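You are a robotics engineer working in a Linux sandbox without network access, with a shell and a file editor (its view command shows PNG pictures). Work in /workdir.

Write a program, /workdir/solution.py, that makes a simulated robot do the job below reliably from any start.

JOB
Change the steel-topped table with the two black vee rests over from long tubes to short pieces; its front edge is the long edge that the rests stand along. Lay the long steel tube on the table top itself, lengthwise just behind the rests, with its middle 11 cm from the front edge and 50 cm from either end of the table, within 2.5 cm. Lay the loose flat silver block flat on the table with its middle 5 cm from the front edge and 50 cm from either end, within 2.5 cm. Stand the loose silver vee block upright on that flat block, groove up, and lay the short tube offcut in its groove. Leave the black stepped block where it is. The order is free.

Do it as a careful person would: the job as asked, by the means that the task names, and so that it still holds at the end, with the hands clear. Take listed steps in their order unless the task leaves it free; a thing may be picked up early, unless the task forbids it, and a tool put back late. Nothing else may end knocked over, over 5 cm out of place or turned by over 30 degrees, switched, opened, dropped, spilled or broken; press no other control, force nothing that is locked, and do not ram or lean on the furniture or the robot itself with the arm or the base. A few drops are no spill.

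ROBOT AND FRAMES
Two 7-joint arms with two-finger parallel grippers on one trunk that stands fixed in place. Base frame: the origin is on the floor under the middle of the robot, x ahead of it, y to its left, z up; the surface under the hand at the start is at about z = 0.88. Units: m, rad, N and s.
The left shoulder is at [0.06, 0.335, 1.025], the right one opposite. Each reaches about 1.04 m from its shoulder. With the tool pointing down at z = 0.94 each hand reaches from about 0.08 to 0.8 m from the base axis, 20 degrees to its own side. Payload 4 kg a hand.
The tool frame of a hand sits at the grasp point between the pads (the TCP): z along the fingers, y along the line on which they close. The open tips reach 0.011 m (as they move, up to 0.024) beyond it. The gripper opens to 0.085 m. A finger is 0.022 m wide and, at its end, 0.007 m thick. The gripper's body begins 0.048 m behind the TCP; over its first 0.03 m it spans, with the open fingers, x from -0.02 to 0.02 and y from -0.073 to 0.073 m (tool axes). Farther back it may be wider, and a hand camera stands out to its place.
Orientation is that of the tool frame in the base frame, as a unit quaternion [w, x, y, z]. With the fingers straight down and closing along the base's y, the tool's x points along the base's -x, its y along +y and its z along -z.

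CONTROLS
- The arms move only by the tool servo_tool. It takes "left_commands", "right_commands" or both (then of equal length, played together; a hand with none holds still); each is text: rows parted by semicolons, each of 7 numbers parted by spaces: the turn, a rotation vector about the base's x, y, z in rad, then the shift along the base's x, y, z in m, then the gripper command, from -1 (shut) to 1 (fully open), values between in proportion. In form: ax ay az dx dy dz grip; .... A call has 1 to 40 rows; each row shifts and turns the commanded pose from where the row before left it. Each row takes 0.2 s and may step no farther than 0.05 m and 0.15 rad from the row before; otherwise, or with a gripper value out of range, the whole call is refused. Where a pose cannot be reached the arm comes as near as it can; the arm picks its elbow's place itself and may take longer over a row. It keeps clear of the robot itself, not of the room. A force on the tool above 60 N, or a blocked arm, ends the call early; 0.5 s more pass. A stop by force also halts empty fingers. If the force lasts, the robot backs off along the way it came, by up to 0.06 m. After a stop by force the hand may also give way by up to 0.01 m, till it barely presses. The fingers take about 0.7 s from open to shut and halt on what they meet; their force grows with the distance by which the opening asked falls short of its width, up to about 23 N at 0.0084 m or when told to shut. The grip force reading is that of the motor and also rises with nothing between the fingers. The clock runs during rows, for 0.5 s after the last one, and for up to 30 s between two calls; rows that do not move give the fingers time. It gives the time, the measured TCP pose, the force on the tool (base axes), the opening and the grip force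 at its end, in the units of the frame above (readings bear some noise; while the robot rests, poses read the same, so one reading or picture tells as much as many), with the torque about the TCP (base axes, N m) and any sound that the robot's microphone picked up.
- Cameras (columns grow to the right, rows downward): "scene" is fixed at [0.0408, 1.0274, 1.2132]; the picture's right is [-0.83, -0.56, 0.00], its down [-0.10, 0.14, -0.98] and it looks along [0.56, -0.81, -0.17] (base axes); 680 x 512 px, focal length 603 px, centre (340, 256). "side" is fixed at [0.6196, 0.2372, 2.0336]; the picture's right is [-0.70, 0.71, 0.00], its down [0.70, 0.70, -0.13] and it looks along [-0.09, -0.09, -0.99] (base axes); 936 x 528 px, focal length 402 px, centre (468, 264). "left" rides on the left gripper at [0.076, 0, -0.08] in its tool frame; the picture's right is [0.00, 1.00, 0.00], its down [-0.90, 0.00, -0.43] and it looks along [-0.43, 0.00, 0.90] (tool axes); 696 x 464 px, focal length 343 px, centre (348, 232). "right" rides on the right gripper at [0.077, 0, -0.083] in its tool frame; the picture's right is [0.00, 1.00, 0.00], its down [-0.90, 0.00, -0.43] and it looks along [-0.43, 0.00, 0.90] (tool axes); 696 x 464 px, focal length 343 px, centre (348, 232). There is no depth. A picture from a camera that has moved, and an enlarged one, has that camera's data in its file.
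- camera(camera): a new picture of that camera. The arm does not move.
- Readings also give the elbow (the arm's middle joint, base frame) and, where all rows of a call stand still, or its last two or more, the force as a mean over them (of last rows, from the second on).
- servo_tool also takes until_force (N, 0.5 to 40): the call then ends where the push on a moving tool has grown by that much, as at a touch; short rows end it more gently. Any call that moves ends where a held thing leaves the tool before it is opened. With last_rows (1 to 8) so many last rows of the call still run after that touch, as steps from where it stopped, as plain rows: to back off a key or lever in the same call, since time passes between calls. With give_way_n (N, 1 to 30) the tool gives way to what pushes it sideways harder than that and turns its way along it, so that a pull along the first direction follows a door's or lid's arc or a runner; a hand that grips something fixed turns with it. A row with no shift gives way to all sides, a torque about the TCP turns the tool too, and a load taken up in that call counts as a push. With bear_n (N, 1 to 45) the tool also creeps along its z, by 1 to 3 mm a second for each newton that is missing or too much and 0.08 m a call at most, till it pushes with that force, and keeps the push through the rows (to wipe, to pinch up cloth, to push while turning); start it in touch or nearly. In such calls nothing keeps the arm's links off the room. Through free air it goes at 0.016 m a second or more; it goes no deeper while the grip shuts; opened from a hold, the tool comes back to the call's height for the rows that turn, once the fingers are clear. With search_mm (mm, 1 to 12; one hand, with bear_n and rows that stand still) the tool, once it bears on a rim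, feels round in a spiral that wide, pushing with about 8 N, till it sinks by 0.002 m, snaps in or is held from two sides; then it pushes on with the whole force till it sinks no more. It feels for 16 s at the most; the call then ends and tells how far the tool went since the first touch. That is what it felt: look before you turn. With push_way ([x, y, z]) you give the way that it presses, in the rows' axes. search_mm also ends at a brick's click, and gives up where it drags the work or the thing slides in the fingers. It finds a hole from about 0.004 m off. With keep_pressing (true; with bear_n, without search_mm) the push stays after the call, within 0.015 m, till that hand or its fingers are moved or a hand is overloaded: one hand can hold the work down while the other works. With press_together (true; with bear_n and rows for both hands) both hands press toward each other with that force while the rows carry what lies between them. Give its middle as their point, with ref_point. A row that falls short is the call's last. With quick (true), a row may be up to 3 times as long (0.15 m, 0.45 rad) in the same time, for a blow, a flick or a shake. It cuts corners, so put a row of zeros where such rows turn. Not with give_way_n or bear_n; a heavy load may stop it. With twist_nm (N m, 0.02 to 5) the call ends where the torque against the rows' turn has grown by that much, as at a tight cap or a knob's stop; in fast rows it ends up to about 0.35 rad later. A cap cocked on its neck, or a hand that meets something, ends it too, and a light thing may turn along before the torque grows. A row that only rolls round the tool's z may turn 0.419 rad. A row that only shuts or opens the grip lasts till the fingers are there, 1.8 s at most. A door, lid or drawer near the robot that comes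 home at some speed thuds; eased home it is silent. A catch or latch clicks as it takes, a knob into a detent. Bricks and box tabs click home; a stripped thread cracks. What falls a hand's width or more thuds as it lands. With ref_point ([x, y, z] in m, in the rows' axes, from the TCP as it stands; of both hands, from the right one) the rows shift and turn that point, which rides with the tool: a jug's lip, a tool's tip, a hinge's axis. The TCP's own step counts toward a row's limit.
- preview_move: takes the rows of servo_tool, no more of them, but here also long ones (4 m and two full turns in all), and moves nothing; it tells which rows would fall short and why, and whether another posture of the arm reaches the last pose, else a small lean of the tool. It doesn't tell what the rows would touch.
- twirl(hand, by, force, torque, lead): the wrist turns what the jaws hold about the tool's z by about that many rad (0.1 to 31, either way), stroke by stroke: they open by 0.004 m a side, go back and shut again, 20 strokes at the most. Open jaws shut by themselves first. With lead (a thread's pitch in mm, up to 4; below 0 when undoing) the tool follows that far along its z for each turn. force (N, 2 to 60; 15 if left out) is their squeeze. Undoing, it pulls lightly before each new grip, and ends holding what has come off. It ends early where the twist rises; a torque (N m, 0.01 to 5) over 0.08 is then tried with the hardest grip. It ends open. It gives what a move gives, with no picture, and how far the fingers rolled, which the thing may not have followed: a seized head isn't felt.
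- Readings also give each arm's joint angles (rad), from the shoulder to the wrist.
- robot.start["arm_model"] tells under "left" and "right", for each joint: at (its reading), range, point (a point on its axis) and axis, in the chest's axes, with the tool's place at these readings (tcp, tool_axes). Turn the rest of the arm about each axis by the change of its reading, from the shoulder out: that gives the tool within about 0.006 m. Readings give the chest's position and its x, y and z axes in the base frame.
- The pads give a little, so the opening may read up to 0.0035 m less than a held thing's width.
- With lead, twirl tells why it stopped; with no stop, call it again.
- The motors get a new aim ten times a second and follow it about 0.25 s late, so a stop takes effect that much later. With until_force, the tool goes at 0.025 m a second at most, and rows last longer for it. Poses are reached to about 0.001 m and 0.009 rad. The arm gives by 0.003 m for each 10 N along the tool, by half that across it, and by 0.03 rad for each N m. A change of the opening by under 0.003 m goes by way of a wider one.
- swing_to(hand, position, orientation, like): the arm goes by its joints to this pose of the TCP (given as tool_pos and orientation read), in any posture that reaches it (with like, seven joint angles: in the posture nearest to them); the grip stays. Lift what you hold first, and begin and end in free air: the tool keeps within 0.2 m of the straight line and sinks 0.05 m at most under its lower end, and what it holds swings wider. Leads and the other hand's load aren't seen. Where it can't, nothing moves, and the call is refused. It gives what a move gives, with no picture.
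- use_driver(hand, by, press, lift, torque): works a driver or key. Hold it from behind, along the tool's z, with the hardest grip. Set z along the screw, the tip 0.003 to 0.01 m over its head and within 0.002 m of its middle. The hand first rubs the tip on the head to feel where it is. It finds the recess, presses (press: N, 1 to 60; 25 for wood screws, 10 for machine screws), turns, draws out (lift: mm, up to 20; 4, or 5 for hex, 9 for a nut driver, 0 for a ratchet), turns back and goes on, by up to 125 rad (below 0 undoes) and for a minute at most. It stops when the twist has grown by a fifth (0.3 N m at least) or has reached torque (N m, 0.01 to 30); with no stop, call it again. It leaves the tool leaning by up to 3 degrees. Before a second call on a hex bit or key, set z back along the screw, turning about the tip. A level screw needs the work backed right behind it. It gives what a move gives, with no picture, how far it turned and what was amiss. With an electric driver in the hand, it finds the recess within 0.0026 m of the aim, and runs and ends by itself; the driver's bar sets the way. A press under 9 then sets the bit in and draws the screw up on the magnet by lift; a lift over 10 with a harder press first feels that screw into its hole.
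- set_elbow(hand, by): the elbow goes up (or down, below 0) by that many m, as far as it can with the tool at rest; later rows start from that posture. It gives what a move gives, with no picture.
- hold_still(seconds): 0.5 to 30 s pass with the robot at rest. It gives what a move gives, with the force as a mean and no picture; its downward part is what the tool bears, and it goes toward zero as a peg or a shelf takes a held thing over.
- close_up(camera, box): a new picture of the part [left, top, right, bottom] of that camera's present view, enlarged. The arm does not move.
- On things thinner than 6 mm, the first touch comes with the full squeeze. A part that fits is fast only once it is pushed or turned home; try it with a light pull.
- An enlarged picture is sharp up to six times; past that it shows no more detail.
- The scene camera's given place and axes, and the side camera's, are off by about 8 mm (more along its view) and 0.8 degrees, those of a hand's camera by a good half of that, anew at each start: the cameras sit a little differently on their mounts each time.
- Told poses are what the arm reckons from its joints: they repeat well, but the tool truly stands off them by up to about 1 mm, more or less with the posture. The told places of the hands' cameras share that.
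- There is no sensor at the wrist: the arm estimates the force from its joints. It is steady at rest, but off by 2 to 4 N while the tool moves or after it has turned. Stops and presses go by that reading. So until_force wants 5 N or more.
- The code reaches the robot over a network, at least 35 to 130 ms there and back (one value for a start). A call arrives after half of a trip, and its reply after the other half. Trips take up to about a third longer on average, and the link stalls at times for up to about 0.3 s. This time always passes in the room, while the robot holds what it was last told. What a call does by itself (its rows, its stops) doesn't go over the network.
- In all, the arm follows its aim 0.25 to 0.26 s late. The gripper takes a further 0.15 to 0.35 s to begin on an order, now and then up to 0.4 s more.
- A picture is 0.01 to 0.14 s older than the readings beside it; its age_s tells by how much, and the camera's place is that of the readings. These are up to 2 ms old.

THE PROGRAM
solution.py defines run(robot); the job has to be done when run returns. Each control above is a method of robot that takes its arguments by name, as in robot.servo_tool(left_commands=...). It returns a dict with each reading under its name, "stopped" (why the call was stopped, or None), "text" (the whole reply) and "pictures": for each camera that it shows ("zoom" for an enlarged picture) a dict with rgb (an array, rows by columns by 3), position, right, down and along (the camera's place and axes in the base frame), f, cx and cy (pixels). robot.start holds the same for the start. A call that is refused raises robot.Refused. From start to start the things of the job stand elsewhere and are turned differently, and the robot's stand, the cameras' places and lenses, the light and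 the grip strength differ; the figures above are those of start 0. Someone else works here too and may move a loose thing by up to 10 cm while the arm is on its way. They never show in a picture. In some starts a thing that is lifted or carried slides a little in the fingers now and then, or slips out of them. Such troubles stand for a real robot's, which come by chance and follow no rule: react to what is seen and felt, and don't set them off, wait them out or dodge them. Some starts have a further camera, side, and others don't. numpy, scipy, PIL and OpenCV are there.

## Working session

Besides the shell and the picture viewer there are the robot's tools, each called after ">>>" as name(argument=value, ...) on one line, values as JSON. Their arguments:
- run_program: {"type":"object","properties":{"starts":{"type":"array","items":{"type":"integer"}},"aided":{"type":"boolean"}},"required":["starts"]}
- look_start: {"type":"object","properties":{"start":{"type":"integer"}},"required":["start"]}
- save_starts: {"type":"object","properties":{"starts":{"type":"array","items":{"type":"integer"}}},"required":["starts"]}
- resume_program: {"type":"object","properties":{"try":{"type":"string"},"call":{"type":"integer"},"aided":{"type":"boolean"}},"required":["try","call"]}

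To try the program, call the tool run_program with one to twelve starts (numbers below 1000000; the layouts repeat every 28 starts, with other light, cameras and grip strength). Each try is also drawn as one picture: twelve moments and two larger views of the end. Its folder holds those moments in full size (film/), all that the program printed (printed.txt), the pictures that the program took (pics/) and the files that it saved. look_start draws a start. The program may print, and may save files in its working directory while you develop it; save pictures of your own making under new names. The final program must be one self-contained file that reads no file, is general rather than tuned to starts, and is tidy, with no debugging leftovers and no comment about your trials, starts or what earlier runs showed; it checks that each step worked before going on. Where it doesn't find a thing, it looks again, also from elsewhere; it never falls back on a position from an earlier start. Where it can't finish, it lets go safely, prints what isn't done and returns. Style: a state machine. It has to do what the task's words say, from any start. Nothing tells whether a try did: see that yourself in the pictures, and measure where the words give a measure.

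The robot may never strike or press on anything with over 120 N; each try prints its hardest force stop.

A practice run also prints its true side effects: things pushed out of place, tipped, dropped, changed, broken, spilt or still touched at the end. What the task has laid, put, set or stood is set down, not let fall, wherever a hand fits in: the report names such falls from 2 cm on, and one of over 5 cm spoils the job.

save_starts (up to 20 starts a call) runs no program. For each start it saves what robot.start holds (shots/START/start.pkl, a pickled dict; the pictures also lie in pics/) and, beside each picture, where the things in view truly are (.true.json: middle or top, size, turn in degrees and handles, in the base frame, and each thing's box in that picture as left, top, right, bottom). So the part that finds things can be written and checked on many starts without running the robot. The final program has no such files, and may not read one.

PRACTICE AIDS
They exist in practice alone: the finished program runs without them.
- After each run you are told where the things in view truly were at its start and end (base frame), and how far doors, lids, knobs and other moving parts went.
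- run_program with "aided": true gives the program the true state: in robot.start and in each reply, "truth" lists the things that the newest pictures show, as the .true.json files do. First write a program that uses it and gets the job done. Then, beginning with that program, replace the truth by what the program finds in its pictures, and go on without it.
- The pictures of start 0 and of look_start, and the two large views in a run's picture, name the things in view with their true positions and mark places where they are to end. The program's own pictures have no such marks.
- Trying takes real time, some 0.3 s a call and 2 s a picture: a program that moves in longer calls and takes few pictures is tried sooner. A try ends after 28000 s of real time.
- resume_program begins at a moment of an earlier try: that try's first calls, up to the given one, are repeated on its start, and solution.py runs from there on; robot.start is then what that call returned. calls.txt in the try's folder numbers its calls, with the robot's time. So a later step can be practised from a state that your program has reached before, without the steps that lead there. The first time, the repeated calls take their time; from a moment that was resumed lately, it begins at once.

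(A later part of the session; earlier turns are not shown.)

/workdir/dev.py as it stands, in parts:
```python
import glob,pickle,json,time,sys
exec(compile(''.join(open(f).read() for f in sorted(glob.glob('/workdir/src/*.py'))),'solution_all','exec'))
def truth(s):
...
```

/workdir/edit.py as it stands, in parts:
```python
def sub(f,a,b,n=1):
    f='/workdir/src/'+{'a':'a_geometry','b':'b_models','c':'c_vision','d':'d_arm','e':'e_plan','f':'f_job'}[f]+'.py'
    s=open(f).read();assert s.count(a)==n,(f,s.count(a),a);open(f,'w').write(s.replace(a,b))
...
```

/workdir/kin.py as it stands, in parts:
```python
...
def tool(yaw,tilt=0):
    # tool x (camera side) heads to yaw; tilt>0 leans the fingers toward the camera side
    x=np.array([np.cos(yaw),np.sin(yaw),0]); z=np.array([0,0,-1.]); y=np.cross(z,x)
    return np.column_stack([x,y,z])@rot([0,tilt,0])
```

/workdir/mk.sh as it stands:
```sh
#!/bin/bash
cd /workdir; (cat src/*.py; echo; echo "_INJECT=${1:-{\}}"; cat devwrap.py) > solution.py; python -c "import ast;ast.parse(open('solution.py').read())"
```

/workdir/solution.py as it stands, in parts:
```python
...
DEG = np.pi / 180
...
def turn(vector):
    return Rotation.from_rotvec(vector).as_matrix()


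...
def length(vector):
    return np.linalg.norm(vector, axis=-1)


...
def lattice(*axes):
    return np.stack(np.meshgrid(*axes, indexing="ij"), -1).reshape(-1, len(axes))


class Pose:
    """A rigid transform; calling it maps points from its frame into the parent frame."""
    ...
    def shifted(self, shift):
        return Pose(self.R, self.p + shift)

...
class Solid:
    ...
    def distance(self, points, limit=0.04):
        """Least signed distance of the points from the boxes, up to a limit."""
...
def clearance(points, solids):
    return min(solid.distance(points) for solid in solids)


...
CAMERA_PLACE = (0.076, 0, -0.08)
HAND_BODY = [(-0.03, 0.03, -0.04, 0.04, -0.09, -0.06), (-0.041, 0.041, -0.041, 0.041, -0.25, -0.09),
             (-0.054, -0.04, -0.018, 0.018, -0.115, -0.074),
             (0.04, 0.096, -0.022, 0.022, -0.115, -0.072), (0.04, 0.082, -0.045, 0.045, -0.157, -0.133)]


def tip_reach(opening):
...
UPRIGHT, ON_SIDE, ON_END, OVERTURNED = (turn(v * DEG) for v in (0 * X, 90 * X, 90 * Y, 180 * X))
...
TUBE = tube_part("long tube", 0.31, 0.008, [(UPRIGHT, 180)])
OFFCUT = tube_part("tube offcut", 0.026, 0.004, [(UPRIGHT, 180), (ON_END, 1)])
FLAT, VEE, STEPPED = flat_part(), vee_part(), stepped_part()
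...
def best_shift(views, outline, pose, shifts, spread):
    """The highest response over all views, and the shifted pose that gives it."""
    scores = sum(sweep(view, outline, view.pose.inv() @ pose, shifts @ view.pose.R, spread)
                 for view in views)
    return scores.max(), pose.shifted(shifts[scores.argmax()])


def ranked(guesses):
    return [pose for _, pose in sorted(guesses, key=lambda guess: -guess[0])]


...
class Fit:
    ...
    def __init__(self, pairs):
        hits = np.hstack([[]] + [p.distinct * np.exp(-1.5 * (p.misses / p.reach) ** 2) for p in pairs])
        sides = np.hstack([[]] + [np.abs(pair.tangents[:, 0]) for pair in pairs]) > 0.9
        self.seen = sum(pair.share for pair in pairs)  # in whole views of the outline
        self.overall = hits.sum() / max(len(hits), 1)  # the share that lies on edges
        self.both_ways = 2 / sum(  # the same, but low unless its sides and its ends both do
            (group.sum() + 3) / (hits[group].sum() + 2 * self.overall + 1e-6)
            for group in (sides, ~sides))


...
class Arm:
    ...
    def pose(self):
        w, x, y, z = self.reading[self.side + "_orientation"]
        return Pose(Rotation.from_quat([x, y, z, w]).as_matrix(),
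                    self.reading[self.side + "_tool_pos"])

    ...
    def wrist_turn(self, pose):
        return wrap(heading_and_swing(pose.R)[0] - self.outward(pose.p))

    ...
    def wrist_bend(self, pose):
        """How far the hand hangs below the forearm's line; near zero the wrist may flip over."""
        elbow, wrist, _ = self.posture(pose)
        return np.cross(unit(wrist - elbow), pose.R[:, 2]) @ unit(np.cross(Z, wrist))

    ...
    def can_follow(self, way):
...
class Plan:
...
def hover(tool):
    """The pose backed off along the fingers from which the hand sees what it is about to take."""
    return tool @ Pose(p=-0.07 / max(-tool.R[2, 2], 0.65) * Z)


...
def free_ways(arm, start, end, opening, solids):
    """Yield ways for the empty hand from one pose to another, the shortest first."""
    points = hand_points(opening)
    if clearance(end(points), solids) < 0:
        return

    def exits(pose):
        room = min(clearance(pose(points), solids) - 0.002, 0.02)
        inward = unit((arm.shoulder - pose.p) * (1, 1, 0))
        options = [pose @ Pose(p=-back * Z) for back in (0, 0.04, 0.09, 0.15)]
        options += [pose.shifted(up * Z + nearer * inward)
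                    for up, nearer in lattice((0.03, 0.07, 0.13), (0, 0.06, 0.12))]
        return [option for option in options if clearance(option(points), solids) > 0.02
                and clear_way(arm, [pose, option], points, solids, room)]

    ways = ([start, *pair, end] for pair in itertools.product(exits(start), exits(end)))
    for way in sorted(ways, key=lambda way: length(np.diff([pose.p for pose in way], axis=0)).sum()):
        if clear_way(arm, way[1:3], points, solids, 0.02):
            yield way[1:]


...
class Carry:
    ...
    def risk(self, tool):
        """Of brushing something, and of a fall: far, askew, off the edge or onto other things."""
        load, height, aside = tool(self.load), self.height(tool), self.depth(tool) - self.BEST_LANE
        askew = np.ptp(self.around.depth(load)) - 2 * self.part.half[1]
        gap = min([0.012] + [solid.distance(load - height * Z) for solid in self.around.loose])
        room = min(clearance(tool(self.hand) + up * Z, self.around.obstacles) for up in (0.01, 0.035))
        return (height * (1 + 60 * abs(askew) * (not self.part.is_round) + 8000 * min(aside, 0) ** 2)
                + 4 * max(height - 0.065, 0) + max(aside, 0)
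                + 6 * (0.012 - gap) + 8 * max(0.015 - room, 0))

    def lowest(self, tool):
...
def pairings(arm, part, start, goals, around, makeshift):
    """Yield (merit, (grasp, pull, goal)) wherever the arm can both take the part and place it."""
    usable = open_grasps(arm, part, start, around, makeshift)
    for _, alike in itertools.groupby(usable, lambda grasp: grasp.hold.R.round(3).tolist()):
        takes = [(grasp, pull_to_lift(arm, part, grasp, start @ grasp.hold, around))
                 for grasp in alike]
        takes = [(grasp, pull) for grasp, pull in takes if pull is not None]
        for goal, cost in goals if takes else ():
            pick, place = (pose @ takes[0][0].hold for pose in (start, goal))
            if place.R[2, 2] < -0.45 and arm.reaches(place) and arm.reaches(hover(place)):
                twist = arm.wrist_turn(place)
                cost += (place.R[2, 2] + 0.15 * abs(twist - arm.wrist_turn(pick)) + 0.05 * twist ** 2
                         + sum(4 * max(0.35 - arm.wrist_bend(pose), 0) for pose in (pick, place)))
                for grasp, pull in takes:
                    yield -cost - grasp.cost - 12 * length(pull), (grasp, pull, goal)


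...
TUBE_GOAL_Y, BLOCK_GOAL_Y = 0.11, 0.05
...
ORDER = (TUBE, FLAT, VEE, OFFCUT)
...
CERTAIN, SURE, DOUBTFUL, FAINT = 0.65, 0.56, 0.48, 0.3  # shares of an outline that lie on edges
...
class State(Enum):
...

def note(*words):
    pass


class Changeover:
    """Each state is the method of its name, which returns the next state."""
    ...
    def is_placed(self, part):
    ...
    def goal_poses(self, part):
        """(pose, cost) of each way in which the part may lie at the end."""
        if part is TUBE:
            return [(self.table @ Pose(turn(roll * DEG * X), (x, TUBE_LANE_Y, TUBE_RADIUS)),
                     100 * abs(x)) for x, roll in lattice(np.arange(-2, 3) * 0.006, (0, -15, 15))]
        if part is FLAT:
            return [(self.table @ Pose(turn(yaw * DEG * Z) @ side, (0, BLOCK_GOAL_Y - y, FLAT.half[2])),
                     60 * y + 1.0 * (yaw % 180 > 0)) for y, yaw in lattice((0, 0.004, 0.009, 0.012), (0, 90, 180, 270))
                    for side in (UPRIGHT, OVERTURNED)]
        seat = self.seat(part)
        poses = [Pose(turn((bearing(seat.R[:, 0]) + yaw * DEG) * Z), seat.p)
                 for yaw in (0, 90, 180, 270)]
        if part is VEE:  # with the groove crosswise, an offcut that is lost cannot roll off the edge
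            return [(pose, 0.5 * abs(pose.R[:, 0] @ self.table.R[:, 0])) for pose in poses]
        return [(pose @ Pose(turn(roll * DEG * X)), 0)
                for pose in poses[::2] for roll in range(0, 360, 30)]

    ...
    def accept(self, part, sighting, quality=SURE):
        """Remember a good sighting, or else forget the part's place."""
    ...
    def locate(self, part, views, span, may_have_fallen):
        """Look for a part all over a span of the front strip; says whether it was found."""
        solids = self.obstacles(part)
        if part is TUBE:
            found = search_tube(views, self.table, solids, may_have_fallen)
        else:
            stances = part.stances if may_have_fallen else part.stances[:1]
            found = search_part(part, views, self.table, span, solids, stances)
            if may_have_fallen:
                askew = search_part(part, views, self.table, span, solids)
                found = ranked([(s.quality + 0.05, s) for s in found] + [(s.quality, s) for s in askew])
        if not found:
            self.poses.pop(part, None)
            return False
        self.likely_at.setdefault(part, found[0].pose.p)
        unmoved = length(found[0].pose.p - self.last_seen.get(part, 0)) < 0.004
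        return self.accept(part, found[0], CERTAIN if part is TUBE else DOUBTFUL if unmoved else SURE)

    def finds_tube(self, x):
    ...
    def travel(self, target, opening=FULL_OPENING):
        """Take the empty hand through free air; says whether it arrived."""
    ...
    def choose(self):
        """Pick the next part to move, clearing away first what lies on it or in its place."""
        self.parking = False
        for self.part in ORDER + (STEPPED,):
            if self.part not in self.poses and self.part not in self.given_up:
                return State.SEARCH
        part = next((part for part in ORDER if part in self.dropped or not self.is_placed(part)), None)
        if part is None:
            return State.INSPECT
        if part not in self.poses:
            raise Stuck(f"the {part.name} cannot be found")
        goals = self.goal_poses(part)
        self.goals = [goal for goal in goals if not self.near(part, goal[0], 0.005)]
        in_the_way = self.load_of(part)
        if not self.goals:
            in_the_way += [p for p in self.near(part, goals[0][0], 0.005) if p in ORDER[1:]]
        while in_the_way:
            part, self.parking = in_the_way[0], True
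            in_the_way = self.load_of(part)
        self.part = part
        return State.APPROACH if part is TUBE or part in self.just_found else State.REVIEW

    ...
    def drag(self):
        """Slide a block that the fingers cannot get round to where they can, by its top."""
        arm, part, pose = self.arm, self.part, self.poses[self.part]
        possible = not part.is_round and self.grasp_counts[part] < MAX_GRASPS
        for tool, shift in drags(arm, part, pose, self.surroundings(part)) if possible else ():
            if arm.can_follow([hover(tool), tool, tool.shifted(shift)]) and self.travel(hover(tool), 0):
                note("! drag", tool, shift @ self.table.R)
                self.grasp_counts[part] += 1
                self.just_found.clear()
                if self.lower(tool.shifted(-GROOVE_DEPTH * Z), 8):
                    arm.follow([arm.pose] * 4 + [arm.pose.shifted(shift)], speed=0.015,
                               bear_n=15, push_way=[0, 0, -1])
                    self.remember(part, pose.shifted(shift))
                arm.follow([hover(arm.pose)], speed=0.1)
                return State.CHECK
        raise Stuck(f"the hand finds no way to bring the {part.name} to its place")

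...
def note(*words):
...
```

View /tmp/v.png

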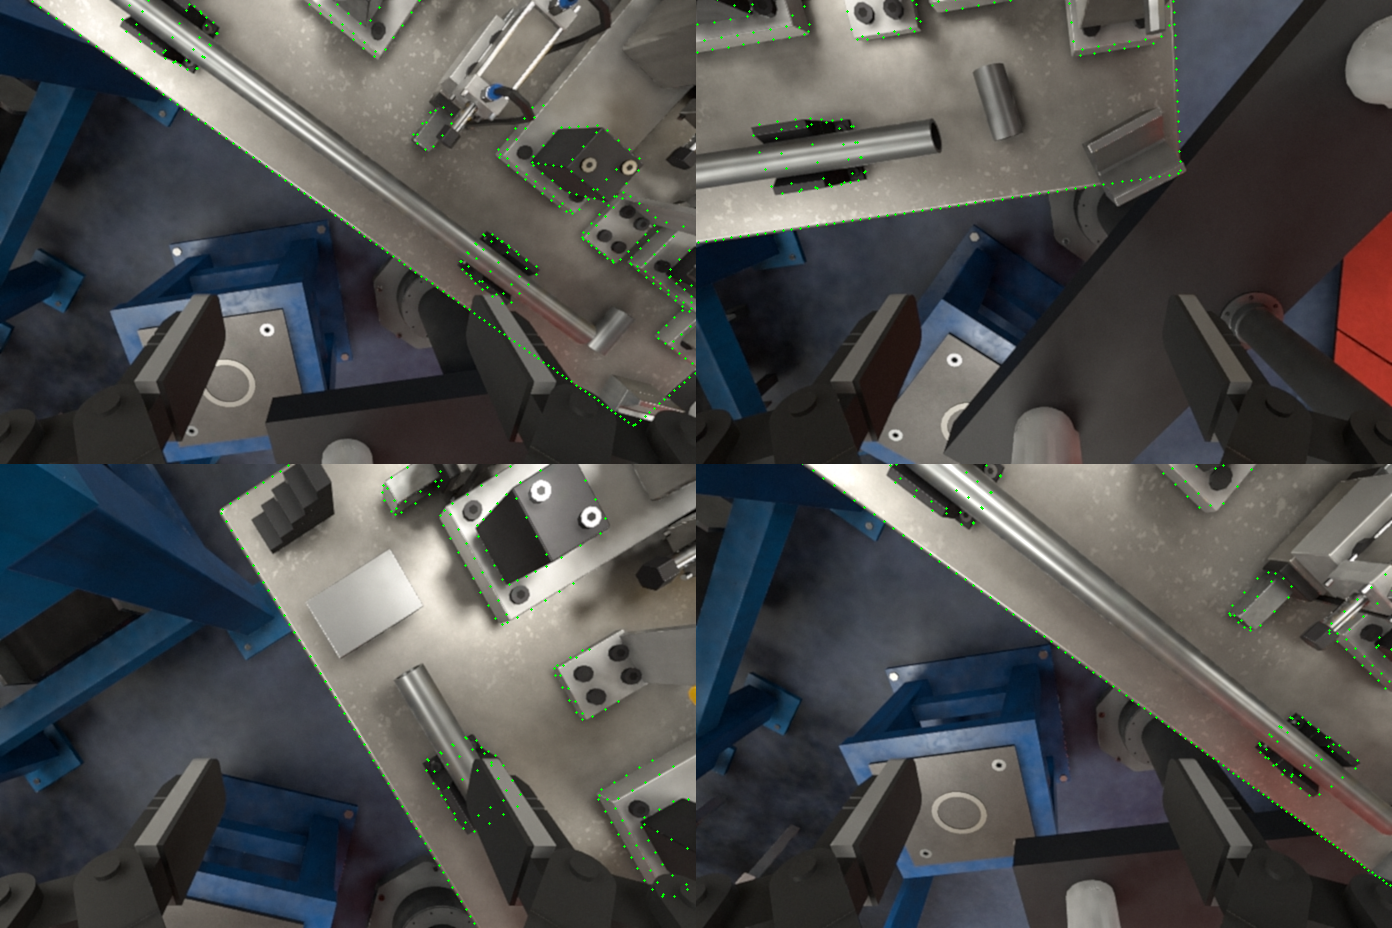

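```bash
cd /workdir && cat src/a_geometry.py; sed -n 75,170p src/b_models.py
```

```text
"""Change the fixture table over from long tubes to short pieces.

One arm does the work and sees with its hand camera. The table and the parts are found by
matching their outlines to the edges in several pictures; grasps and paths are checked against a
box model of the hand and the table. `Changeover` at the end of the file is the state machine.
"""
import itertools
from collections import Counter
from dataclasses import dataclass
from enum import Enum, auto
from functools import cached_property, lru_cache

import cv2
import numpy as np
from scipy.spatial.transform import Rotation

X, Y, Z = np.eye(3)
DEG = np.pi / 180


# ---------------------------------------------------------------------------- geometry

def turn(vector):
    return Rotation.from_rotvec(vector).as_matrix()


def turn_between(start, end):
    return Rotation.from_matrix(end @ start.T).as_rotvec()


def length(vector):
    return np.linalg.norm(vector, axis=-1)


def unit(vector):
    return vector / np.maximum(length(vector), 1e-12)[..., None]


def wrap(angle):
    return (angle + np.pi) % (2 * np.pi) - np.pi


def bearing(vector):
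    return np.arctan2(vector[1], vector[0])


def lattice(*axes):
    return np.stack(np.meshgrid(*axes, indexing="ij"), -1).reshape(-1, len(axes))


class Pose:
    """A rigid transform; calling it maps points from its frame into the parent frame."""

    def __init__(self, R=np.eye(3), p=(0, 0, 0)):
        self.R, self.p = np.asarray(R, float), np.asarray(p, float)

    def __call__(self, points):
        return np.asarray(points) @ self.R.T + self.p

    def __matmul__(self, other):
        return Pose(self.R @ other.R, self(other.p))

    def inv(self):
        return Pose(self.R.T, -self.p @ self.R)

    def shifted(self, shift):
        return Pose(self.R, self.p + shift)

    def nudged(self, twist):
        """Shift by twist[:3] and turn by twist[3:] about the own origin, in the parent's axes."""
        return Pose(turn(twist[3:]) @ self.R, self.p + twist[:3])

    def twist_to(self, other):
        return np.r_[other.p - self.p, turn_between(self.R, other.R)]


class Solid:
    """Boxes (x0, x1, y0, y1, z0, z1) in a common frame."""

    def __init__(self, boxes, pose=Pose()):
        boxes = np.array(boxes, float).reshape(-1, 3, 2)
        self.low, self.high, self.pose = boxes.min(2), boxes.max(2), pose

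    def _outside(self, points, limit):
        """Yield, for each box near the points, how far they are outside it along its axes."""
        local = self.pose.R.T @ (points - self.pose.p).T
        near = ((self.low < local.max(1) + limit) & (self.high > local.min(1) - limit)).all(1)
        for low, high in zip(self.low[near, :, None], self.high[near, :, None]):
            yield np.maximum(low - local, local - high)

    def distance(self, points, limit=0.04):
        """Least signed distance of the points from the boxes, up to a limit."""
        least = limit
        for outside in self._outside(points, limit):
            depth = outside.max(0).min()
            if depth < least:
                least = depth if depth < 0 else min(least, length(np.maximum(outside, 0).T).min())
        return least

    def contains(self, points, margin):
        inside = np.zeros(len(points), bool)
        for outside in self._outside(points, margin):
            inside |= length(np.maximum(outside, 0).T) < margin
        return inside

    def hides(self, points, eye):
        """Whether a box stands between each point and the eye."""
        inverse = self.pose.inv()
        eye = inverse(eye)
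        rays = (inverse(points) - eye)[:, None] + 1e-12
        a, b = (self.low + 0.001 - eye) / rays, (self.high - 0.001 - eye) / rays
        enter, leave = np.minimum(a, b).max(2), np.maximum(a, b).min(2)
        return ((enter < leave) & (enter < 0.99) & (enter > 0)).any(1)

    def corners(self):
        return [self.pose(lattice(*zip(low, high))) for low, high in zip(self.low, self.high)]

    def surface(self, spacing):
        points = []
        for low, high in zip(self.low, self.high):
            counts = np.ceil((high - low) / spacing).astype(int) + 1
            grid = lattice(*map(np.linspace, low, high, counts))
            points.append(grid[((grid == low) | (grid == high)).any(1)])
        return self.pose(np.vstack(points))


def grooved(box, depth):
    """Boxes that fill, in steps, a box with a right-angled groove along the x of its top."""
    x0, x1, y0, y1, z0, z1 = box
    return [(x0, x1, (y0 + y1) / 2 + sign * inner, side, z0, z1 - depth + inner)
            for sign, side in ((-1, y0), (1, y1)) for inner in np.linspace(0, depth, 9)]


def clearance(points, solids):
    return min(solid.distance(points) for solid in solids)


class Outline:
    """Sample points on the edges of a shape.

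    A sample is (point, tangent, normals of the two faces that meet there, number of these faces
    that must face the eye, swell). A swell moves the point from the axis of a round body to its
    silhouette.
    """

    def __init__(self, samples):
        self.points, self.tangents, self.normals, self.needed, self.swell = (
            np.array(column, float) for column in zip(*samples))

    def facing(self, eye):
        sight = unit(eye - self.points)
        shown = (np.einsum("nkj,nj->nk", self.normals, sight) > 0.12).sum(1) >= self.needed
        across = np.cross(self.tangents, sight)
        shown &= length(across) > 0.4
        points = self.points + self.swell[:, None] * unit(across)
        return points[shown], self.tangents[shown]


def edge(start, end, spacing, normals=(Z, Z), needed=0, swell=0.0):
    start, span = np.array(start, float), np.subtract(end, start)
    count = int(round(length(span) / spacing))
    return [(start + span * (i + 0.5) / count, unit(span), normals, needed, swell)
            for i in range(count)]


def prism_edges(x0, x1, profile, spacing):
    """Edges of a counter-clockwise (y, z) profile drawn out along x."""
    corners = np.c_[np.zeros(len(profile)), profile]
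    sides = np.roll(corners, -1, 0) - corners
    normals = unit(np.cross(sides, X))
    samples = []
    for i, corner in enumerate(corners):
        needed = 1 if np.cross(sides[i - 1], sides[i])[0] > 0 else 2
        samples += edge(corner + x0 * X, corner + x1 * X, spacing, normals[[i - 1, i]], needed)
        for x, end in ((x0, -X), (x1, X)):
            start = corner + x * X
            samples += edge(start, start + sides[i], spacing, (end, normals[i]), 1)
    return samples


def box_edges(box, spacing):
    x0, x1, y0, y1, z0, z1 = box
    return prism_edges(x0, x1, [(y0, z0), (y1, z0), (y1, z1), (y0, z1)], spacing)


def tube_edges(half, radius, bore, spacing):
    samples = []
    for side in (-1, 1):
        samples += edge(-half * X, half * X, spacing, swell=side * radius)
        end = side * X
        for angle in np.arange(0, 360, 20) * DEG:
            out = np.cos(angle) * Y + np.sin(angle) * Z
            samples.append((half * end + radius * out, np.cross(X, out), (end, out), 1, 0))
            samples.append((half * end + bore * out, np.cross(X, out), (0.4 * end,) * 2, 1, 0))
    return samples

def heading_and_swing(axes):
    """Split a tool orientation into a turn about the vertical and a swing away from it."""
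    _, _, z, w = Rotation.from_matrix(axes @ hand_axes(0)).as_quat()
    heading = wrap(2 * np.arctan2(z, w))
    return heading, Rotation.from_matrix(hand_axes(heading).T @ axes).as_rotvec()


def pad_outline(opening):
    """The bright side faces of the two pads, which the hand camera always sees."""
    inner, tip, samples = opening / 2, tip_reach(opening), []
    for side in (-1, 1):
        corners = [(PAD_HALF_WIDTH, side * (inner + y), tip - back) for y, back in
                   ((0.0014, 0.0029), (0.0066, 0.0029), (0.0066, 0.0371), (0.0014, 0.0371))]
        for start, end in zip(corners, corners[1:] + corners[:1]):
            samples += edge(start, end, 0.0012 if start[2] == end[2] else 0.003)
    return Outline(samples)


# ---------------------------------------------------------------------------- the loose parts
# Part frames: origin at the middle, x along the length (the groove, the bore), z up.

@dataclass(eq=False)
class Part:
    name: str
    half: np.ndarray
    weight: float
    outline: Outline
    boxes: list
    stances: list  # (orientation, turn after which it looks the same); the usual one comes first
    is_round: bool = False

    def solid(self, pose):
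        return Solid(self.boxes, pose)

    @cached_property
    def points(self):
        return Solid(self.boxes).surface(max(0.008, self.half[0] / 20))

    def apart(self, pose, other):
        """About how far its points move from one pose to the other."""
        twist = pose.twist_to(other)
        return length(twist[:3]) + length(twist[3:]) * self.half[0]

    def drop(self, axes):
        """Height of the middle above the lowest point."""
        if self.is_round:
            return abs(axes[2, 0]) * self.half[0] + length(axes[2, 1:]) * self.half[1]
        return np.abs(axes[2]) @ self.half


UPRIGHT, ON_SIDE, ON_END, OVERTURNED = (turn(v * DEG) for v in (0 * X, 90 * X, 90 * Y, 180 * X))
TUBE_RADIUS = 0.0125


def tube_part(name, half, spacing, stances):
    slabs = [(-half, half, -y, y, -z, z) for y, z in
             (TUBE_RADIUS * np.array([np.cos(a * DEG), np.sin(a * DEG)]) for a in (15, 45, 75))]
    outline = Outline(tube_edges(half, TUBE_RADIUS, 0.0098, spacing))
    return Part(name, np.array([half, TUBE_RADIUS, TUBE_RADIUS]), 34 * half, outline, slabs,
                stances, True)


def flat_part():
    x, y, z = half = np.array([0.0375, 0.025, 0.0125])
    box = (-x, x, -y, y, -z, z)
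    return Part("flat block", half, 7.2, Outline(box_edges(box, 0.005)), [box],
                [(UPRIGHT, 180), (ON_SIDE, 180), (ON_END, 180)])


def vee_part():
    x, y, z = half = np.array([0.0275, 0.025, 0.0225])
    side = [(y, -z), (y, z), (0.02, z), (0.0015, z - 0.0185)]
    profile = side + [(-a, b) for a, b in reversed(side)]
    boxes = grooved((-x, x, -y, y, -z, z), GROOVE_DEPTH)
    return Part("vee block", half, 7.9, Outline(prism_edges(-x, x, profile, 0.006)), boxes,
                [(UPRIGHT, 180), (ON_SIDE, 360), (ON_END, 360), (OVERTURNED, 180)])


def stepped_part():
    x, y, z = half = np.array([0.0125, 0.03, 0.025])
    steps = [(y - 0.012 * i, y - 0.012 * (i + 1), z - 0.01 * i) for i in range(5)]
    profile = [(-y, -z), (y, -z)] + [(a, top) for *ends, top in steps for a in ends]
    return Part("stepped block", half, 3.5, Outline(prism_edges(-x, x, profile, 0.006)),
                [(-x, x, a, b, -z, top) for a, b, top in steps], [(UPRIGHT, 360)])


TUBE = tube_part("long tube", 0.31, 0.008, [(UPRIGHT, 180)])
OFFCUT = tube_part("tube offcut", 0.026, 0.004, [(UPRIGHT, 180), (ON_END, 1)])
FLAT, VEE, STEPPED = flat_part(), vee_part(), stepped_part()
GROOVE_SEAT = VEE.half[2] - GROOVE_DEPTH + TUBE_RADIUS * np.sqrt(2)
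```

```bash
cd /workdir && sed -n 290,470p src/c_vision.py; awk 'length>100{print FILENAME": "FNR": "length}' src/*.py; python -m pyflakes --version; python -m pycodestyle --version
```

```text
class EdgeGrid:
    """The edge responses of several views, gathered at grid points above a patch of the table."""

    STEP, MARGIN, COARSE, TAKEN = 0.0025, 20, 8, np.int16(-9999)

    def __init__(self, views, table, patch, height):
        self.views, self.table = views, table
        x, y = (np.arange(low / self.STEP - self.MARGIN, high / self.STEP + self.MARGIN)
                for low, high in (patch[:2], patch[2:]))
        z = np.arange(-1, height / self.STEP + 3)
        self.points = table(lattice(z, y, x)[:, ::-1] * self.STEP).reshape(len(z), len(y), -1, 3)
        self.cells = [view.flat_index(*np.moveaxis(view.pose.inv()(self.points), -1, 0))
                      for view in views]
        self.layers = {}

    def layer(self, heading):
        """The mean response to edges that run along a heading, given as three small integers."""
        heading = max(heading, tuple(-value for value in heading))
        if heading not in self.layers:
            depth, rows, columns = self.points.shape[:3]
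            coarse = self.points[depth // 3, ::self.COARSE, ::self.COARSE]
            nearest = np.ix_(np.arange(rows) // self.COARSE, np.arange(columns) // self.COARSE)
            total = np.zeros((depth, rows, columns), np.int16)
            for view, cells in zip(self.views, self.cells):
                directions = view.draw(view.pose.inv()(coarse.reshape(-1, 3)),
                                       self.table.R @ heading @ view.pose.R)[2]
                starts = directions.reshape(coarse.shape[:2])[nearest] * view.size.prod()
                total += view.response(3).take(cells + starts)
            self.layers[heading] = (total // len(self.views)).astype(np.int8)
        return self.layers[heading]

    def peaks(self, part, orientations, rise, solids):
        """Yield the best few (score, pose) of each orientation, up to `rise` above the table."""
        inner = self.points[:, self.MARGIN:-self.MARGIN, self.MARGIN:-self.MARGIN]
        eye = np.mean([view.pose.p for view in self.views], 0) - inner.mean((0, 1, 2))
        taken = np.any([solid.contains(inner.reshape(-1, 3), part.half.min() - 0.004)
                        for solid in solids], 0)
        penalty = self.TAKEN * taken.reshape(inner.shape[:3])
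        for axes in orientations:
            points, tangents = part.outline.facing(eye @ self.table.R @ axes)
            level = part.drop(axes) / self.STEP + 1
            lowest = round(level)
            corners = np.round(points @ axes.T / self.STEP + (self.MARGIN, self.MARGIN, level))
            depth = min(round(rise / self.STEP) + 1, len(inner) - int(corners[:, 2].max()))
            scores = penalty[lowest:lowest + depth].copy()
            _, rows, columns = scores.shape
            headings = np.round(3.7 * tangents @ axes.T).astype(int).tolist()
            for (x, y, z), heading in zip(corners.astype(int).tolist(), map(tuple, headings)):
                scores += self.layer(heading)[z:z + depth, y:y + rows, x:x + columns]
            for _ in range(3):
                z, y, x = np.unravel_index(scores.argmax(), scores.shape)
                yield (scores[z, y, x] * len(self.views) ** 0.25 / len(points),
                       Pose(self.table.R @ axes, inner[z, y, x] + level * self.STEP * Z))
                scores[:, max(y - 4, 0):y + 5, max(x - 20, 0):x + 21] = self.TAKEN


def standing(stances):
    return [turn(yaw * DEG * Z) @ axes for axes, period in stances for yaw in range(0, period, 6)]


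def tumbled(part):
    """Orientations that cover, about every 11 degrees, all ways in which the part can lie."""
    rolls = [0] if part.is_round else np.arange(0, 360 if part is VEE else 180, 11.25)
    return [turn(yaw * Z) @ turn(pitch * Y) @ turn(roll * DEG * X)
            for pitch in np.linspace(0, 90, 9) * DEG
            for yaw in np.arange(0, 2 * np.pi if pitch else np.pi, 11.25 * DEG / np.cos(pitch))
            for roll in rolls]


def search_part(part, views, table, span, solids, stances=None):
    """Sightings of a part on a span of the front strip, the best first.

    With `stances` it stands on the table in one of them; without, it may lie on or lean against
    other things in any way.
    """
    if stances:
        orientations, rise, height = standing(stances), 0, 2 * max(part.drop(s[0]) for s in stances)
        freedom, reaches, count = ON_PLANE, (0.004, 0.003, 0.002), 8
    else:
        orientations, rise, height = tumbled(part), 0.07 if part is OFFCUT else 0.042, 0.105
        freedom, reaches, count = IN_SPACE, (0.005, 0.004, 0.003, 0.003, 0.002, 0.002), 30

    def is_free(pose, shrink):
        return clearance(pose(shrink * part.points), solids) > -0.002

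    sightings, cuts = [], np.linspace(*span, int(np.ceil((span[1] - span[0]) / 0.17)) + 1)
    for ends in zip(cuts, cuts[1:]):
        showing = [view for view in views if view.shows(table((np.mean(ends), REST_Y, 0)))]
        if not showing:
            continue
        grid, tried = EdgeGrid(showing, table, (*ends, 0, STRIP_DEPTH), height), []
        for pose in ranked(grid.peaks(part, orientations, rise, solids))[:20 * count]:
            if (len(tried) < count and all(part.apart(pose, other) > 0.007 for other in tried)
                    and is_free(pose, 0.7)):
                tried.append(pose)
                sightings.append(refine_part(part, views, pose, solids, freedom, reaches))
    return ranked((s.quality, s) for s in sightings if s.seen > 1 and is_free(s.pose, 0.8))


def search_tube(views, table, solids, askew):
    """Sightings of the long tube, which can only lie about lengthwise, the best first."""
    yaws, pitches = (np.arange(-15, 15.1, 0.75), range(-5, 6)) if askew else (range(-2, 3), [0])
    orientations = [turn(yaw * Z) @ turn(pitch * Y) for yaw, pitch in lattice(yaws, pitches) * DEG]
    guesses, sightings = [], []
    for lane in np.array_split(np.arange(0.006, STRIP_DEPTH, 0.003), 4):
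        across = lattice([0], lane, np.arange(0, 0.042, 0.0044)) @ table.R.T
        guesses += ranked(best_shift(views, TUBE.outline, table @ Pose(axes, TUBE.drop(axes) * Z),
                                     across, 3) for axes in orientations)[:3]
    for guess in guesses:
        freedom, reaches = tube_freedom(guess, 0.01), (0.006, 0.005, 0.004, 0.003, 0.002, 0.002)
        line = refine_part(TUBE, views, guess, solids, freedom[1:], reaches).pose
        along = np.outer(np.arange(-0.15, 0.151, 0.002), line.R[:, 0])
        guess = best_shift(views, TUBE.outline, line, along, 3)[1]
        sightings.append(refine_part(TUBE, views, guess, solids, freedom, reaches[2:]))
    return ranked((s.quality, s) for s in sightings
                  if s.seen > 0.6 and (table.inv()(s.pose.p)[1:] > (0.003, 0.008)).all())


def tube_freedom(pose, size):
    """All twists but a roll about the own axis."""
    return np.kron(np.eye(2), pose.R.T)[[0, 1, 2, 4, 5]] * size


def confirm_tube(views, expected, solids):
    return refine_part(TUBE, views, expected, solids, tube_freedom(expected, 0.002),
                       (0.006, 0.004, 0.003, 0.002))


def guesses_around(views, part, pose, turns, plane, middles, spread):
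    """The best turned and shifted pose in each small patch of a plane, the best patch first."""
    turned = [pose.nudged(np.r_[0 * Z, vector]) for vector in turns]
    patch = lattice(np.arange(-3, 4), np.arange(-3, 4)) * 0.001
    return ranked(max((best_shift(views, part.outline, guess, (middle + patch) @ plane, spread)
                       for guess in turned), key=lambda guess: guess[0]) for middle in middles)


def confirm_part(part, views, expected, solids):
    """Sighting of a small part on the level and close to the place where it is expected."""
    steps, turns = np.arange(-2, 3) * 0.007, np.outer(np.arange(-12, 13, 4) * DEG, Z)
    guesses = guesses_around(views, part, expected, turns, (X, Y), lattice(steps, steps), 3)
    sightings = [refine_part(part, views, guess, solids, reaches=reaches)
                 for guess in [expected] + guesses[:5]
                 for reaches in ((0.004, 0.003, 0.002), (0.002, 0.002))]
    return max(sightings, key=lambda s: s.quality - min(15 * length(s.pose.p - expected.p), 0.1))


def confirm_in_groove(views, seat, solids):
    """Sighting of the offcut lying somewhere along a groove."""
    along, across = seat.R.T[:2]
    guess = best_shift(views, OFFCUT.outline, seat, np.outer(np.arange(-20, 21) * 0.001, along), 2)[1]
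    freedom = np.array([np.r_[0.004 * along, 0, 0, 0], np.r_[0.0005 * across, 0, 0, 0],
                        np.r_[0.0005 * Z, 0, 0, 0], np.r_[0, 0, 0, 0.01 * Z]])
    return max((refine_part(OFFCUT, views, pose, solids, freedom) for pose in (seat, guess)),
               key=lambda s: s.quality - 5 * length(s.pose.p - seat.p))


def find_in_hand(part, view, expected):
    """Sighting of a held part, which can slide down the pads and pivot between them."""
    closing = view.tool.R[:, 1]
    level = unit(np.cross(closing, Z))
    down = np.cross(closing, level)
    freedom = np.array([np.r_[0.002 * level, 0, 0, 0], np.r_[0.0003 * closing, 0, 0, 0],
                        np.r_[0.004 * down, 0, 0, 0], np.r_[0, 0, 0, 0.05 * closing]])
    pivots = np.arange(-32, 33, 4) * DEG
    if part.is_round and abs(closing @ expected.R[:, 0]) > 0.9:
        freedom, pivots = freedom[:3], [0]
    guesses = guesses_around([view], part, expected, np.outer(pivots, closing), (level, down),
                             lattice(range(-1, 2), range(5)) * 0.006, 4)
    guesses += [expected.shifted(slide * down) for slide in np.arange(0, 0.025, 0.004)]

    def likelihood(sighting):
        change = expected.twist_to(sighting.pose)
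        return (sighting.quality - 2 * length(change[:3]) - 8 * abs(change[:3] @ level)
                - 0.2 * length(change[3:]))

    return max((refine_part(part, [view], guess, (), freedom, (0.002, 0.0015, 0.001), True)
                for guess in guesses), key=likelihood)
src/b_models.py: 45: 104
src/c_vision.py: 165: 103
src/c_vision.py: 439: 102
src/e_plan.py: 200: 101
src/e_plan.py: 292: 102
src/e_plan.py: 293: 101
src/e_plan.py: 304: 101
src/e_plan.py: 368: 101
src/f_job.py: 132: 104
src/f_job.py: 133: 119
src/f_job.py: 138: 101
src/f_job.py: 225: 104
src/f_job.py: 231: 102
src/f_job.py: 299: 131
src/f_job.py: 363: 103
src/f_job.py: 454: 164
src/f_job.py: 463: 104
python3.13: No module named pyflakes
python3.13: No module named pycodestyle
```

```bash
cd /workdir && cp -r src src_v4 && cat edit.py && python - <<'E'
from edit import *
sub('b','''HAND_BODY = [(-0.03, 0.03, -0.04, 0.04, -0.09, -0.06), (-0.041, 0.041, -0.041, 0.041, -0.25, -0.09),
             (-0.054, -0.04, -0.018, 0.018, -0.115, -0.074),
             (0.04, 0.096, -0.022, 0.022, -0.115, -0.072), (0.04, 0.082, -0.045, 0.045, -0.157, -0.133)]''',
'''HAND_BODY = [(-0.03, 0.03, -0.04, 0.04, -0.09, -0.06),
             (-0.041, 0.041, -0.041, 0.041, -0.25, -0.09),
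             (-0.054, -0.04, -0.018, 0.018, -0.115, -0.074),
             (0.04, 0.096, -0.022, 0.022, -0.115, -0.072),
             (0.04, 0.082, -0.045, 0.045, -0.157, -0.133)]''')
sub('c','''        hits = np.hstack([[]] + [p.distinct * np.exp(-1.5 * (p.misses / p.reach) ** 2) for p in pairs])
''','''        hits = np.hstack([[]] + [pair.distinct * np.exp(-1.5 * (pair.misses / pair.reach) ** 2)
                                 for pair in pairs])
''')
sub('c','''    guess = best_shift(views, OFFCUT.outline, seat, np.outer(np.arange(-20, 21) * 0.001, along), 2)[1]
''','''    shifts = np.outer(np.arange(-20, 21) * 0.001, along)
    guess = best_shift(views, OFFCUT.outline, seat, shifts, 2)[1]
''')
sub('e','''    ways = ([start, *pair, end] for pair in itertools.product(exits(start), exits(end)))
    for way in sorted(ways, key=lambda way: length(np.diff([pose.p for pose in way], axis=0)).sum()):
''','''    def distance(way):
        return length(np.diff([pose.p for pose in way], axis=0)).sum()

    ways = ([start, *pair, end] for pair in itertools.product(exits(start), exits(end)))
    for way in sorted(ways, key=distance):
''')
sub('e','''        room = min(clearance(tool(self.hand) + up * Z, self.around.obstacles) for up in (0.01, 0.035))
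        return (height * (1 + 60 * abs(askew) * (not self.part.is_round) + 8000 * min(aside, 0) ** 2)
''','''        room = min(clearance(tool(self.hand) + up * Z, self.around.obstacles)
                   for up in (0.01, 0.035))
        tumbling = 0 if self.part.is_round else 60 * abs(askew)
        return (height * (1 + tumbling + 8000 * min(aside, 0) ** 2)
''')
sub('e','''                cost += (place.R[2, 2] + 0.15 * abs(twist - arm.wrist_turn(pick)) + 0.05 * twist ** 2
                         + sum(4 * max(0.35 - arm.wrist_bend(pose), 0) for pose in (pick, place)))
''','''                cost += 0.15 * abs(twist - arm.wrist_turn(pick)) + 0.05 * twist ** 2 + place.R[2, 2]
                cost += sum(4 * max(0.35 - arm.wrist_bend(pose), 0) for pose in (pick, place))
''')
sub('f','''            return [(self.table @ Pose(turn(yaw * DEG * Z) @ side, (0, BLOCK_GOAL_Y - y, FLAT.half[2])),
                     60 * y + 1.0 * (yaw % 180 > 0)) for y, yaw in lattice((0, 0.004, 0.009, 0.012), (0, 90, 180, 270))
                    for side in (UPRIGHT, OVERTURNED)]
''','''            middle = self.table @ Pose(p=(0, BLOCK_GOAL_Y, FLAT.half[2]))
            return [(middle @ Pose(turn(yaw * DEG * Z) @ side, -y * Y), 60 * y + yaw % 180 / 90)
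                    for y, yaw in lattice((0, 0.004, 0.009, 0.012), (0, 90, 180, 270))
                    for side in (UPRIGHT, OVERTURNED)]
''')
sub('f','''        if part is VEE:  # with the groove crosswise, an offcut that is lost cannot roll off the edge
''','''        if part is VEE:  # an offcut that is held crosswise cannot roll off the edge if it falls
''')
sub('f','''                found = ranked([(s.quality + 0.05, s) for s in found] + [(s.quality, s) for s in askew])
''','''                found = ranked([(sighting.quality + 0.05, sighting) for sighting in found]
                               + [(sighting.quality, sighting) for sighting in askew])
''')
sub('f','''        return self.accept(part, found[0], CERTAIN if part is TUBE else DOUBTFUL if unmoved else SURE)
''','''        needed = CERTAIN if part is TUBE else DOUBTFUL if unmoved else SURE
        return self.accept(part, found[0], needed)
''')
sub('f','''        part = next((part for part in ORDER if part in self.dropped or not self.is_placed(part)), None)
        if part is None:
            return State.INSPECT
''','''        undone = [part for part in ORDER if part in self.dropped or not self.is_placed(part)]
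        if not undone:
            return State.INSPECT
        part = undone[0]
''')
sub('f','''        for self.part in ORDER + (STEPPED,):
            if self.part not in self.poses and self.part not in self.given_up:
                return State.SEARCH
''','''        for part in ORDER + (STEPPED,):
            if part not in self.poses and part not in self.given_up:
                self.part = part
                return State.SEARCH
''')
sub('f','''            if arm.can_follow([hover(tool), tool, tool.shifted(shift)]) and self.travel(hover(tool), 0):
''','''            above = hover(tool)
            if arm.can_follow([above, tool, tool.shifted(shift)]) and self.travel(above, 0):
''')
E
cat > final.py <<'E'
import glob,re,ast
s=''.join(open(f).read() for f in sorted(glob.glob('/workdir/src/*.py')))
s=s.replace('def note(*words):\n    pass\n\n\n','')
s=re.sub(r'^ *note\(.*\n','',s,flags=re.M)
assert 'note' not in s
t=ast.parse(s)
open('/workdir/solution.py','w').write(s)
print(s.count('\n'),'lines; long:',[i+1 for i,l in enumerate(s.split('\n')) if len(l)>100])
from collections import Counter
W=Counter(re.findall(r'\w+',s))
names={n.name for n in ast.walk(t) if isinstance(n,(ast.FunctionDef,ast.ClassDef))}|{n.id for n in ast.walk(t) if isinstance(n,ast.Name)}|{n.attr for n in ast.walk(t) if isinstance(n,ast.Attribute) and isinstance(n.ctx,ast.Store)}
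import builtins
print('once:',sorted(n for n in names if W[n]==1 and not hasattr(builtins,n)))
for f in ast.walk(t):
    if isinstance(f,ast.FunctionDef):
        st={n.id for n in ast.walk(f) if isinstance(n,ast.Name) and isinstance(n.ctx,ast.Store)}|{a.arg for a in f.args.args};ld={n.id for n in ast.walk(f) if isinstance(n,ast.Name) and isinstance(n.ctx,ast.Load)}
        if st-ld-{'_','self'}: print('unused in',f.name,st-ld-{'_','self'})
E
python final.py; ./mk.sh
```

```text
def sub(f,a,b,n=1):
    f='/workdir/src/'+{'a':'a_geometry','b':'b_models','c':'c_vision','d':'d_arm','e':'e_plan','f':'f_job'}[f]+'.py'
    s=open(f).read();assert s.count(a)==n,(f,s.count(a),a);open(f,'w').write(s.replace(a,b))
def between(f,a,z,b):
    f='/workdir/src/'+{'a':'a_geometry','b':'b_models','c':'c_vision','d':'d_arm','e':'e_plan','f':'f_job'}[f]+'.py'
    s=open(f).read();assert s.count(a)==1,(f,s.count(a),a);i=s.index(a);j=s.index(z,i+1) if z else len(s);open(f,'w').write(s[:i]+b+s[j:])
2006 lines; long: [1289]
once: ['REST_SEAT', '__call__', '__matmul__', 'aim', 'approach', 'carry', 'check', 'drag', 'inspect', 'look_around', 'orient', 'put_back', 'release', 'review', 'set_down', 'survey', 'withdraw']
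```

>>> run_program(starts=[108,109,110,111,112,113,114,115,116,117])

```text
start 108: the program ran to its end; ended at 299 s after 161 calls; force stops 0; side effects: none; picture: runs/021_start108/film.png
truly, at the start (base frame, m): long tube middle [0.608, 0.17, 0.919], turned -135.0 degrees; transfer table top [0.615, 0.163, 0.88], turned -135.0 degrees; setup block middle [0.856, 0.446, 0.892], turned -134.0 degrees; vee block middle [0.375, -0.121, 0.902], turned 12.0 degrees; tube offcut middle [0.404, 0.032, 0.892], turned -132.0 degrees
truly, at the end (base frame, m): long tube middle [0.635, 0.144, 0.892], turned -135.0 degrees; transfer table top [0.615, 0.163, 0.88], turned -135.0 degrees; setup block middle [0.593, 0.185, 0.892], turned -135.0 degrees; vee block middle [0.594, 0.185, 0.927], turned 135.0 degrees; tube offcut middle [0.595, 0.184, 0.949], turned -45.0 degrees
The table is changed over.

start 109: the program ran to its end; ended at 270 s after 160 calls; force stops 0; side effects: none; picture: runs/021_start109/film.png
truly, at the start (base frame, m): long tube middle [0.608, 0.17, 0.919], turned -135.0 degrees; transfer table top [0.615, 0.163, 0.88], turned -135.0 degrees; setup block middle [0.877, 0.416, 0.892], turned -141.0 degrees; vee block middle [0.286, -0.146, 0.902], turned 164.0 degrees; tube offcut middle [0.352, -0.083, 0.892], turned 33.0 degrees
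truly, at the end (base frame, m): long tube middle [0.635, 0.143, 0.892], turned -135.0 degrees; transfer table top [0.615, 0.163, 0.88], turned -135.0 degrees; setup block middle [0.594, 0.185, 0.892], turned -135.0 degrees; vee block middle [0.595, 0.184, 0.927], turned 136.0 degrees; tube offcut middle [0.595, 0.184, 0.949], turned 136.0 degrees
The table is changed over.

start 110: the program ran to its end; ended at 320 s after 183 calls; force stops 0; side effects: none; picture: runs/021_start110/film.png
truly, at the start (base frame, m): long tube middle [0.608, 0.17, 0.919], turned -135.0 degrees; transfer table top [0.615, 0.163, 0.88], turned -135.0 degrees; setup block middle [0.884, 0.437, 0.892], turned -63.0 degrees; vee block middle [0.337, -0.099, 0.902], turned -159.0 degrees; tube offcut middle [0.261, -0.145, 0.892], turned -118.0 degrees
truly, at the end (base frame, m): long tube middle [0.635, 0.144, 0.892], turned -135.0 degrees; transfer table top [0.615, 0.163, 0.88], turned -135.0 degrees; setup block middle [0.603, 0.177, 0.892], turned -135.0 degrees; vee block middle [0.604, 0.175, 0.927], turned -45.0 degrees; tube offcut middle [0.604, 0.175, 0.949], turned -45.0 degrees; step block middle [0.926, 0.502, 0.905], turned -45.0 degrees
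The table is changed over.

start 111: the program ran to its end; ended at 233 s after 133 calls; force stops 0; side effects: none; picture: runs/021_start111/film.png
truly, at the start (base frame, m): long tube middle [0.608, 0.241, 0.919], turned -135.0 degrees; transfer table top [0.615, 0.233, 0.88], turned -135.0 degrees; setup block middle [0.864, 0.536, 0.892], turned -10.0 degrees; vee block middle [0.283, -0.065, 0.902], turned 102.0 degrees; tube offcut middle [0.334, 0.02, 0.892], turned -135.0 degrees
truly, at the end (base frame, m): long tube middle [0.635, 0.215, 0.892], turned -135.0 degrees; transfer table top [0.615, 0.233, 0.88], turned -135.0 degrees; setup block middle [0.595, 0.257, 0.892], turned 45.0 degrees; vee block middle [0.596, 0.256, 0.927], turned 134.0 degrees; tube offcut middle [0.596, 0.256, 0.949], turned -46.0 degrees
The table is changed over.

start 112: the program ran to its end; ended at 270 s after 160 calls; force stops 0; side effects: none; picture: runs/021_start112/film.png
truly, at the start (base frame, m): long tube middle [0.608, 0.17, 0.919], turned -135.0 degrees; transfer table top [0.615, 0.163, 0.88], turned -135.0 degrees; setup block middle [0.889, 0.421, 0.892], turned -53.0 degrees; vee block middle [0.36, -0.108, 0.902], turned -5.0 degrees; tube offcut middle [0.269, -0.145, 0.892], turned 27.0 degrees
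truly, at the end (base frame, m): long tube middle [0.635, 0.143, 0.892], turned -135.0 degrees; transfer table top [0.615, 0.163, 0.88], turned -135.0 degrees; setup block middle [0.601, 0.176, 0.892], turned -135.0 degrees; vee block middle [0.602, 0.176, 0.927], turned -45.0 degrees; tube offcut middle [0.602, 0.176, 0.949], turned 135.0 degrees
The table is changed over.

start 113: the program ran to its end; ended at 423 s after 236 calls; force stops 0; side effects: none; picture: runs/021_start113/film.png
truly, at the start (base frame, m): long tube middle [0.608, 0.241, 0.919], turned -135.0 degrees; transfer table top [0.615, 0.233, 0.88], turned -135.0 degrees; setup block middle [0.87, 0.502, 0.892], turned -45.0 degrees; vee block middle [0.389, -0.051, 0.902], turned 12.0 degrees; tube offcut middle [0.295, -0.084, 0.892], turned -64.0 degrees
truly, at the end (base frame, m): long tube middle [0.643, 0.223, 0.892], turned -135.0 degrees; transfer table top [0.615, 0.233, 0.88], turned -135.0 degrees; setup block middle [0.602, 0.247, 0.892], turned -135.0 degrees; vee block middle [0.603, 0.246, 0.927], turned -45.0 degrees; tube offcut middle [0.603, 0.246, 0.949], turned -45.0 degrees
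The table is changed over.

start 114: the program ran to its end; ended at 230 s after 131 calls; force stops 0; side effects: none; picture: runs/021_start114/film.png
truly, at the start (base frame, m): long tube middle [0.608, 0.17, 0.919], turned -135.0 degrees; transfer table top [0.615, 0.163, 0.88], turned -135.0 degrees; setup block middle [0.854, 0.455, 0.892], turned -65.0 degrees; vee block middle [0.346, -0.12, 0.902], turned -135.0 degrees; tube offcut middle [0.3, -0.081, 0.892], turned -118.0 degrees
truly, at the end (base frame, m): long tube middle [0.635, 0.144, 0.892], turned -135.0 degrees; transfer table top [0.615, 0.163, 0.88], turned -135.0 degrees; setup block middle [0.602, 0.176, 0.892], turned -135.0 degrees; vee block middle [0.602, 0.175, 0.927], turned -45.0 degrees; tube offcut middle [0.602, 0.176, 0.949], turned -45.0 degrees; step block middle [0.926, 0.502, 0.905], turned -45.0 degrees
The table is changed over.

start 115: the program ran to its end; ended at 245 s after 130 calls; force stops 0; side effects: none; picture: runs/021_start115/film.png
truly, at the start (base frame, m): long tube middle [0.608, 0.17, 0.919], turned -135.0 degrees; transfer table top [0.615, 0.163, 0.88], turned -135.0 degrees; setup block middle [0.87, 0.432, 0.892], turned -45.0 degrees; vee block middle [0.347, -0.12, 0.902], turned -135.0 degrees; tube offcut middle [0.286, -0.165, 0.892], turned -135.0 degrees
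truly, at the end (base frame, m): long tube middle [0.634, 0.143, 0.892], turned -135.0 degrees; transfer table top [0.615, 0.163, 0.88], turned -135.0 degrees; setup block middle [0.601, 0.176, 0.892], turned -135.0 degrees; vee block middle [0.602, 0.176, 0.927], turned -45.0 degrees; tube offcut middle [0.602, 0.176, 0.949], turned -45.0 degrees
The table is changed over.

start 116: the program ran to its end; ended at 245 s after 135 calls; force stops 0; side effects: none; picture: runs/021_start116/film.png
truly, at the start (base frame, m): long tube middle [0.608, 0.17, 0.919], turned -135.0 degrees; transfer table top [0.615, 0.163, 0.88], turned -135.0 degrees; setup block middle [0.88, 0.444, 0.892], turned 98.0 degrees; vee block middle [0.386, -0.12, 0.902], turned -25.0 degrees; tube offcut middle [0.334, -0.051, 0.892], turned -135.0 degrees
truly, at the end (base frame, m): long tube middle [0.635, 0.144, 0.892], turned -135.0 degrees; transfer table top [0.615, 0.163, 0.88], turned -135.0 degrees; setup block middle [0.601, 0.177, 0.892], turned 45.0 degrees; vee block middle [0.602, 0.178, 0.927], turned -46.0 degrees; tube offcut middle [0.602, 0.179, 0.949], turned -46.0 degrees
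The table is changed over.

start 117: the program ran to its end; ended at 232 s after 132 calls; force stops 0; side effects: none; picture: runs/021_start117/film.png
truly, at the start (base frame, m): long tube middle [0.608, 0.17, 0.919], turned -135.0 degrees; transfer table top [0.615, 0.163, 0.88], turned -135.0 degrees; setup block middle [0.851, 0.453, 0.892], turned 63.0 degrees; vee block middle [0.291, -0.16, 0.902], turned -162.0 degrees; tube offcut middle [0.366, -0.1, 0.892], turned -149.0 degrees
truly, at the end (base frame, m): long tube middle [0.634, 0.143, 0.892], turned -135.0 degrees; transfer table top [0.615, 0.163, 0.88], turned -135.0 degrees; setup block middle [0.602, 0.176, 0.892], turned 45.0 degrees; vee block middle [0.602, 0.175, 0.927], turned 136.0 degrees; tube offcut middle [0.602, 0.176, 0.949], turned -44.0 degrees
The table is changed over.
```

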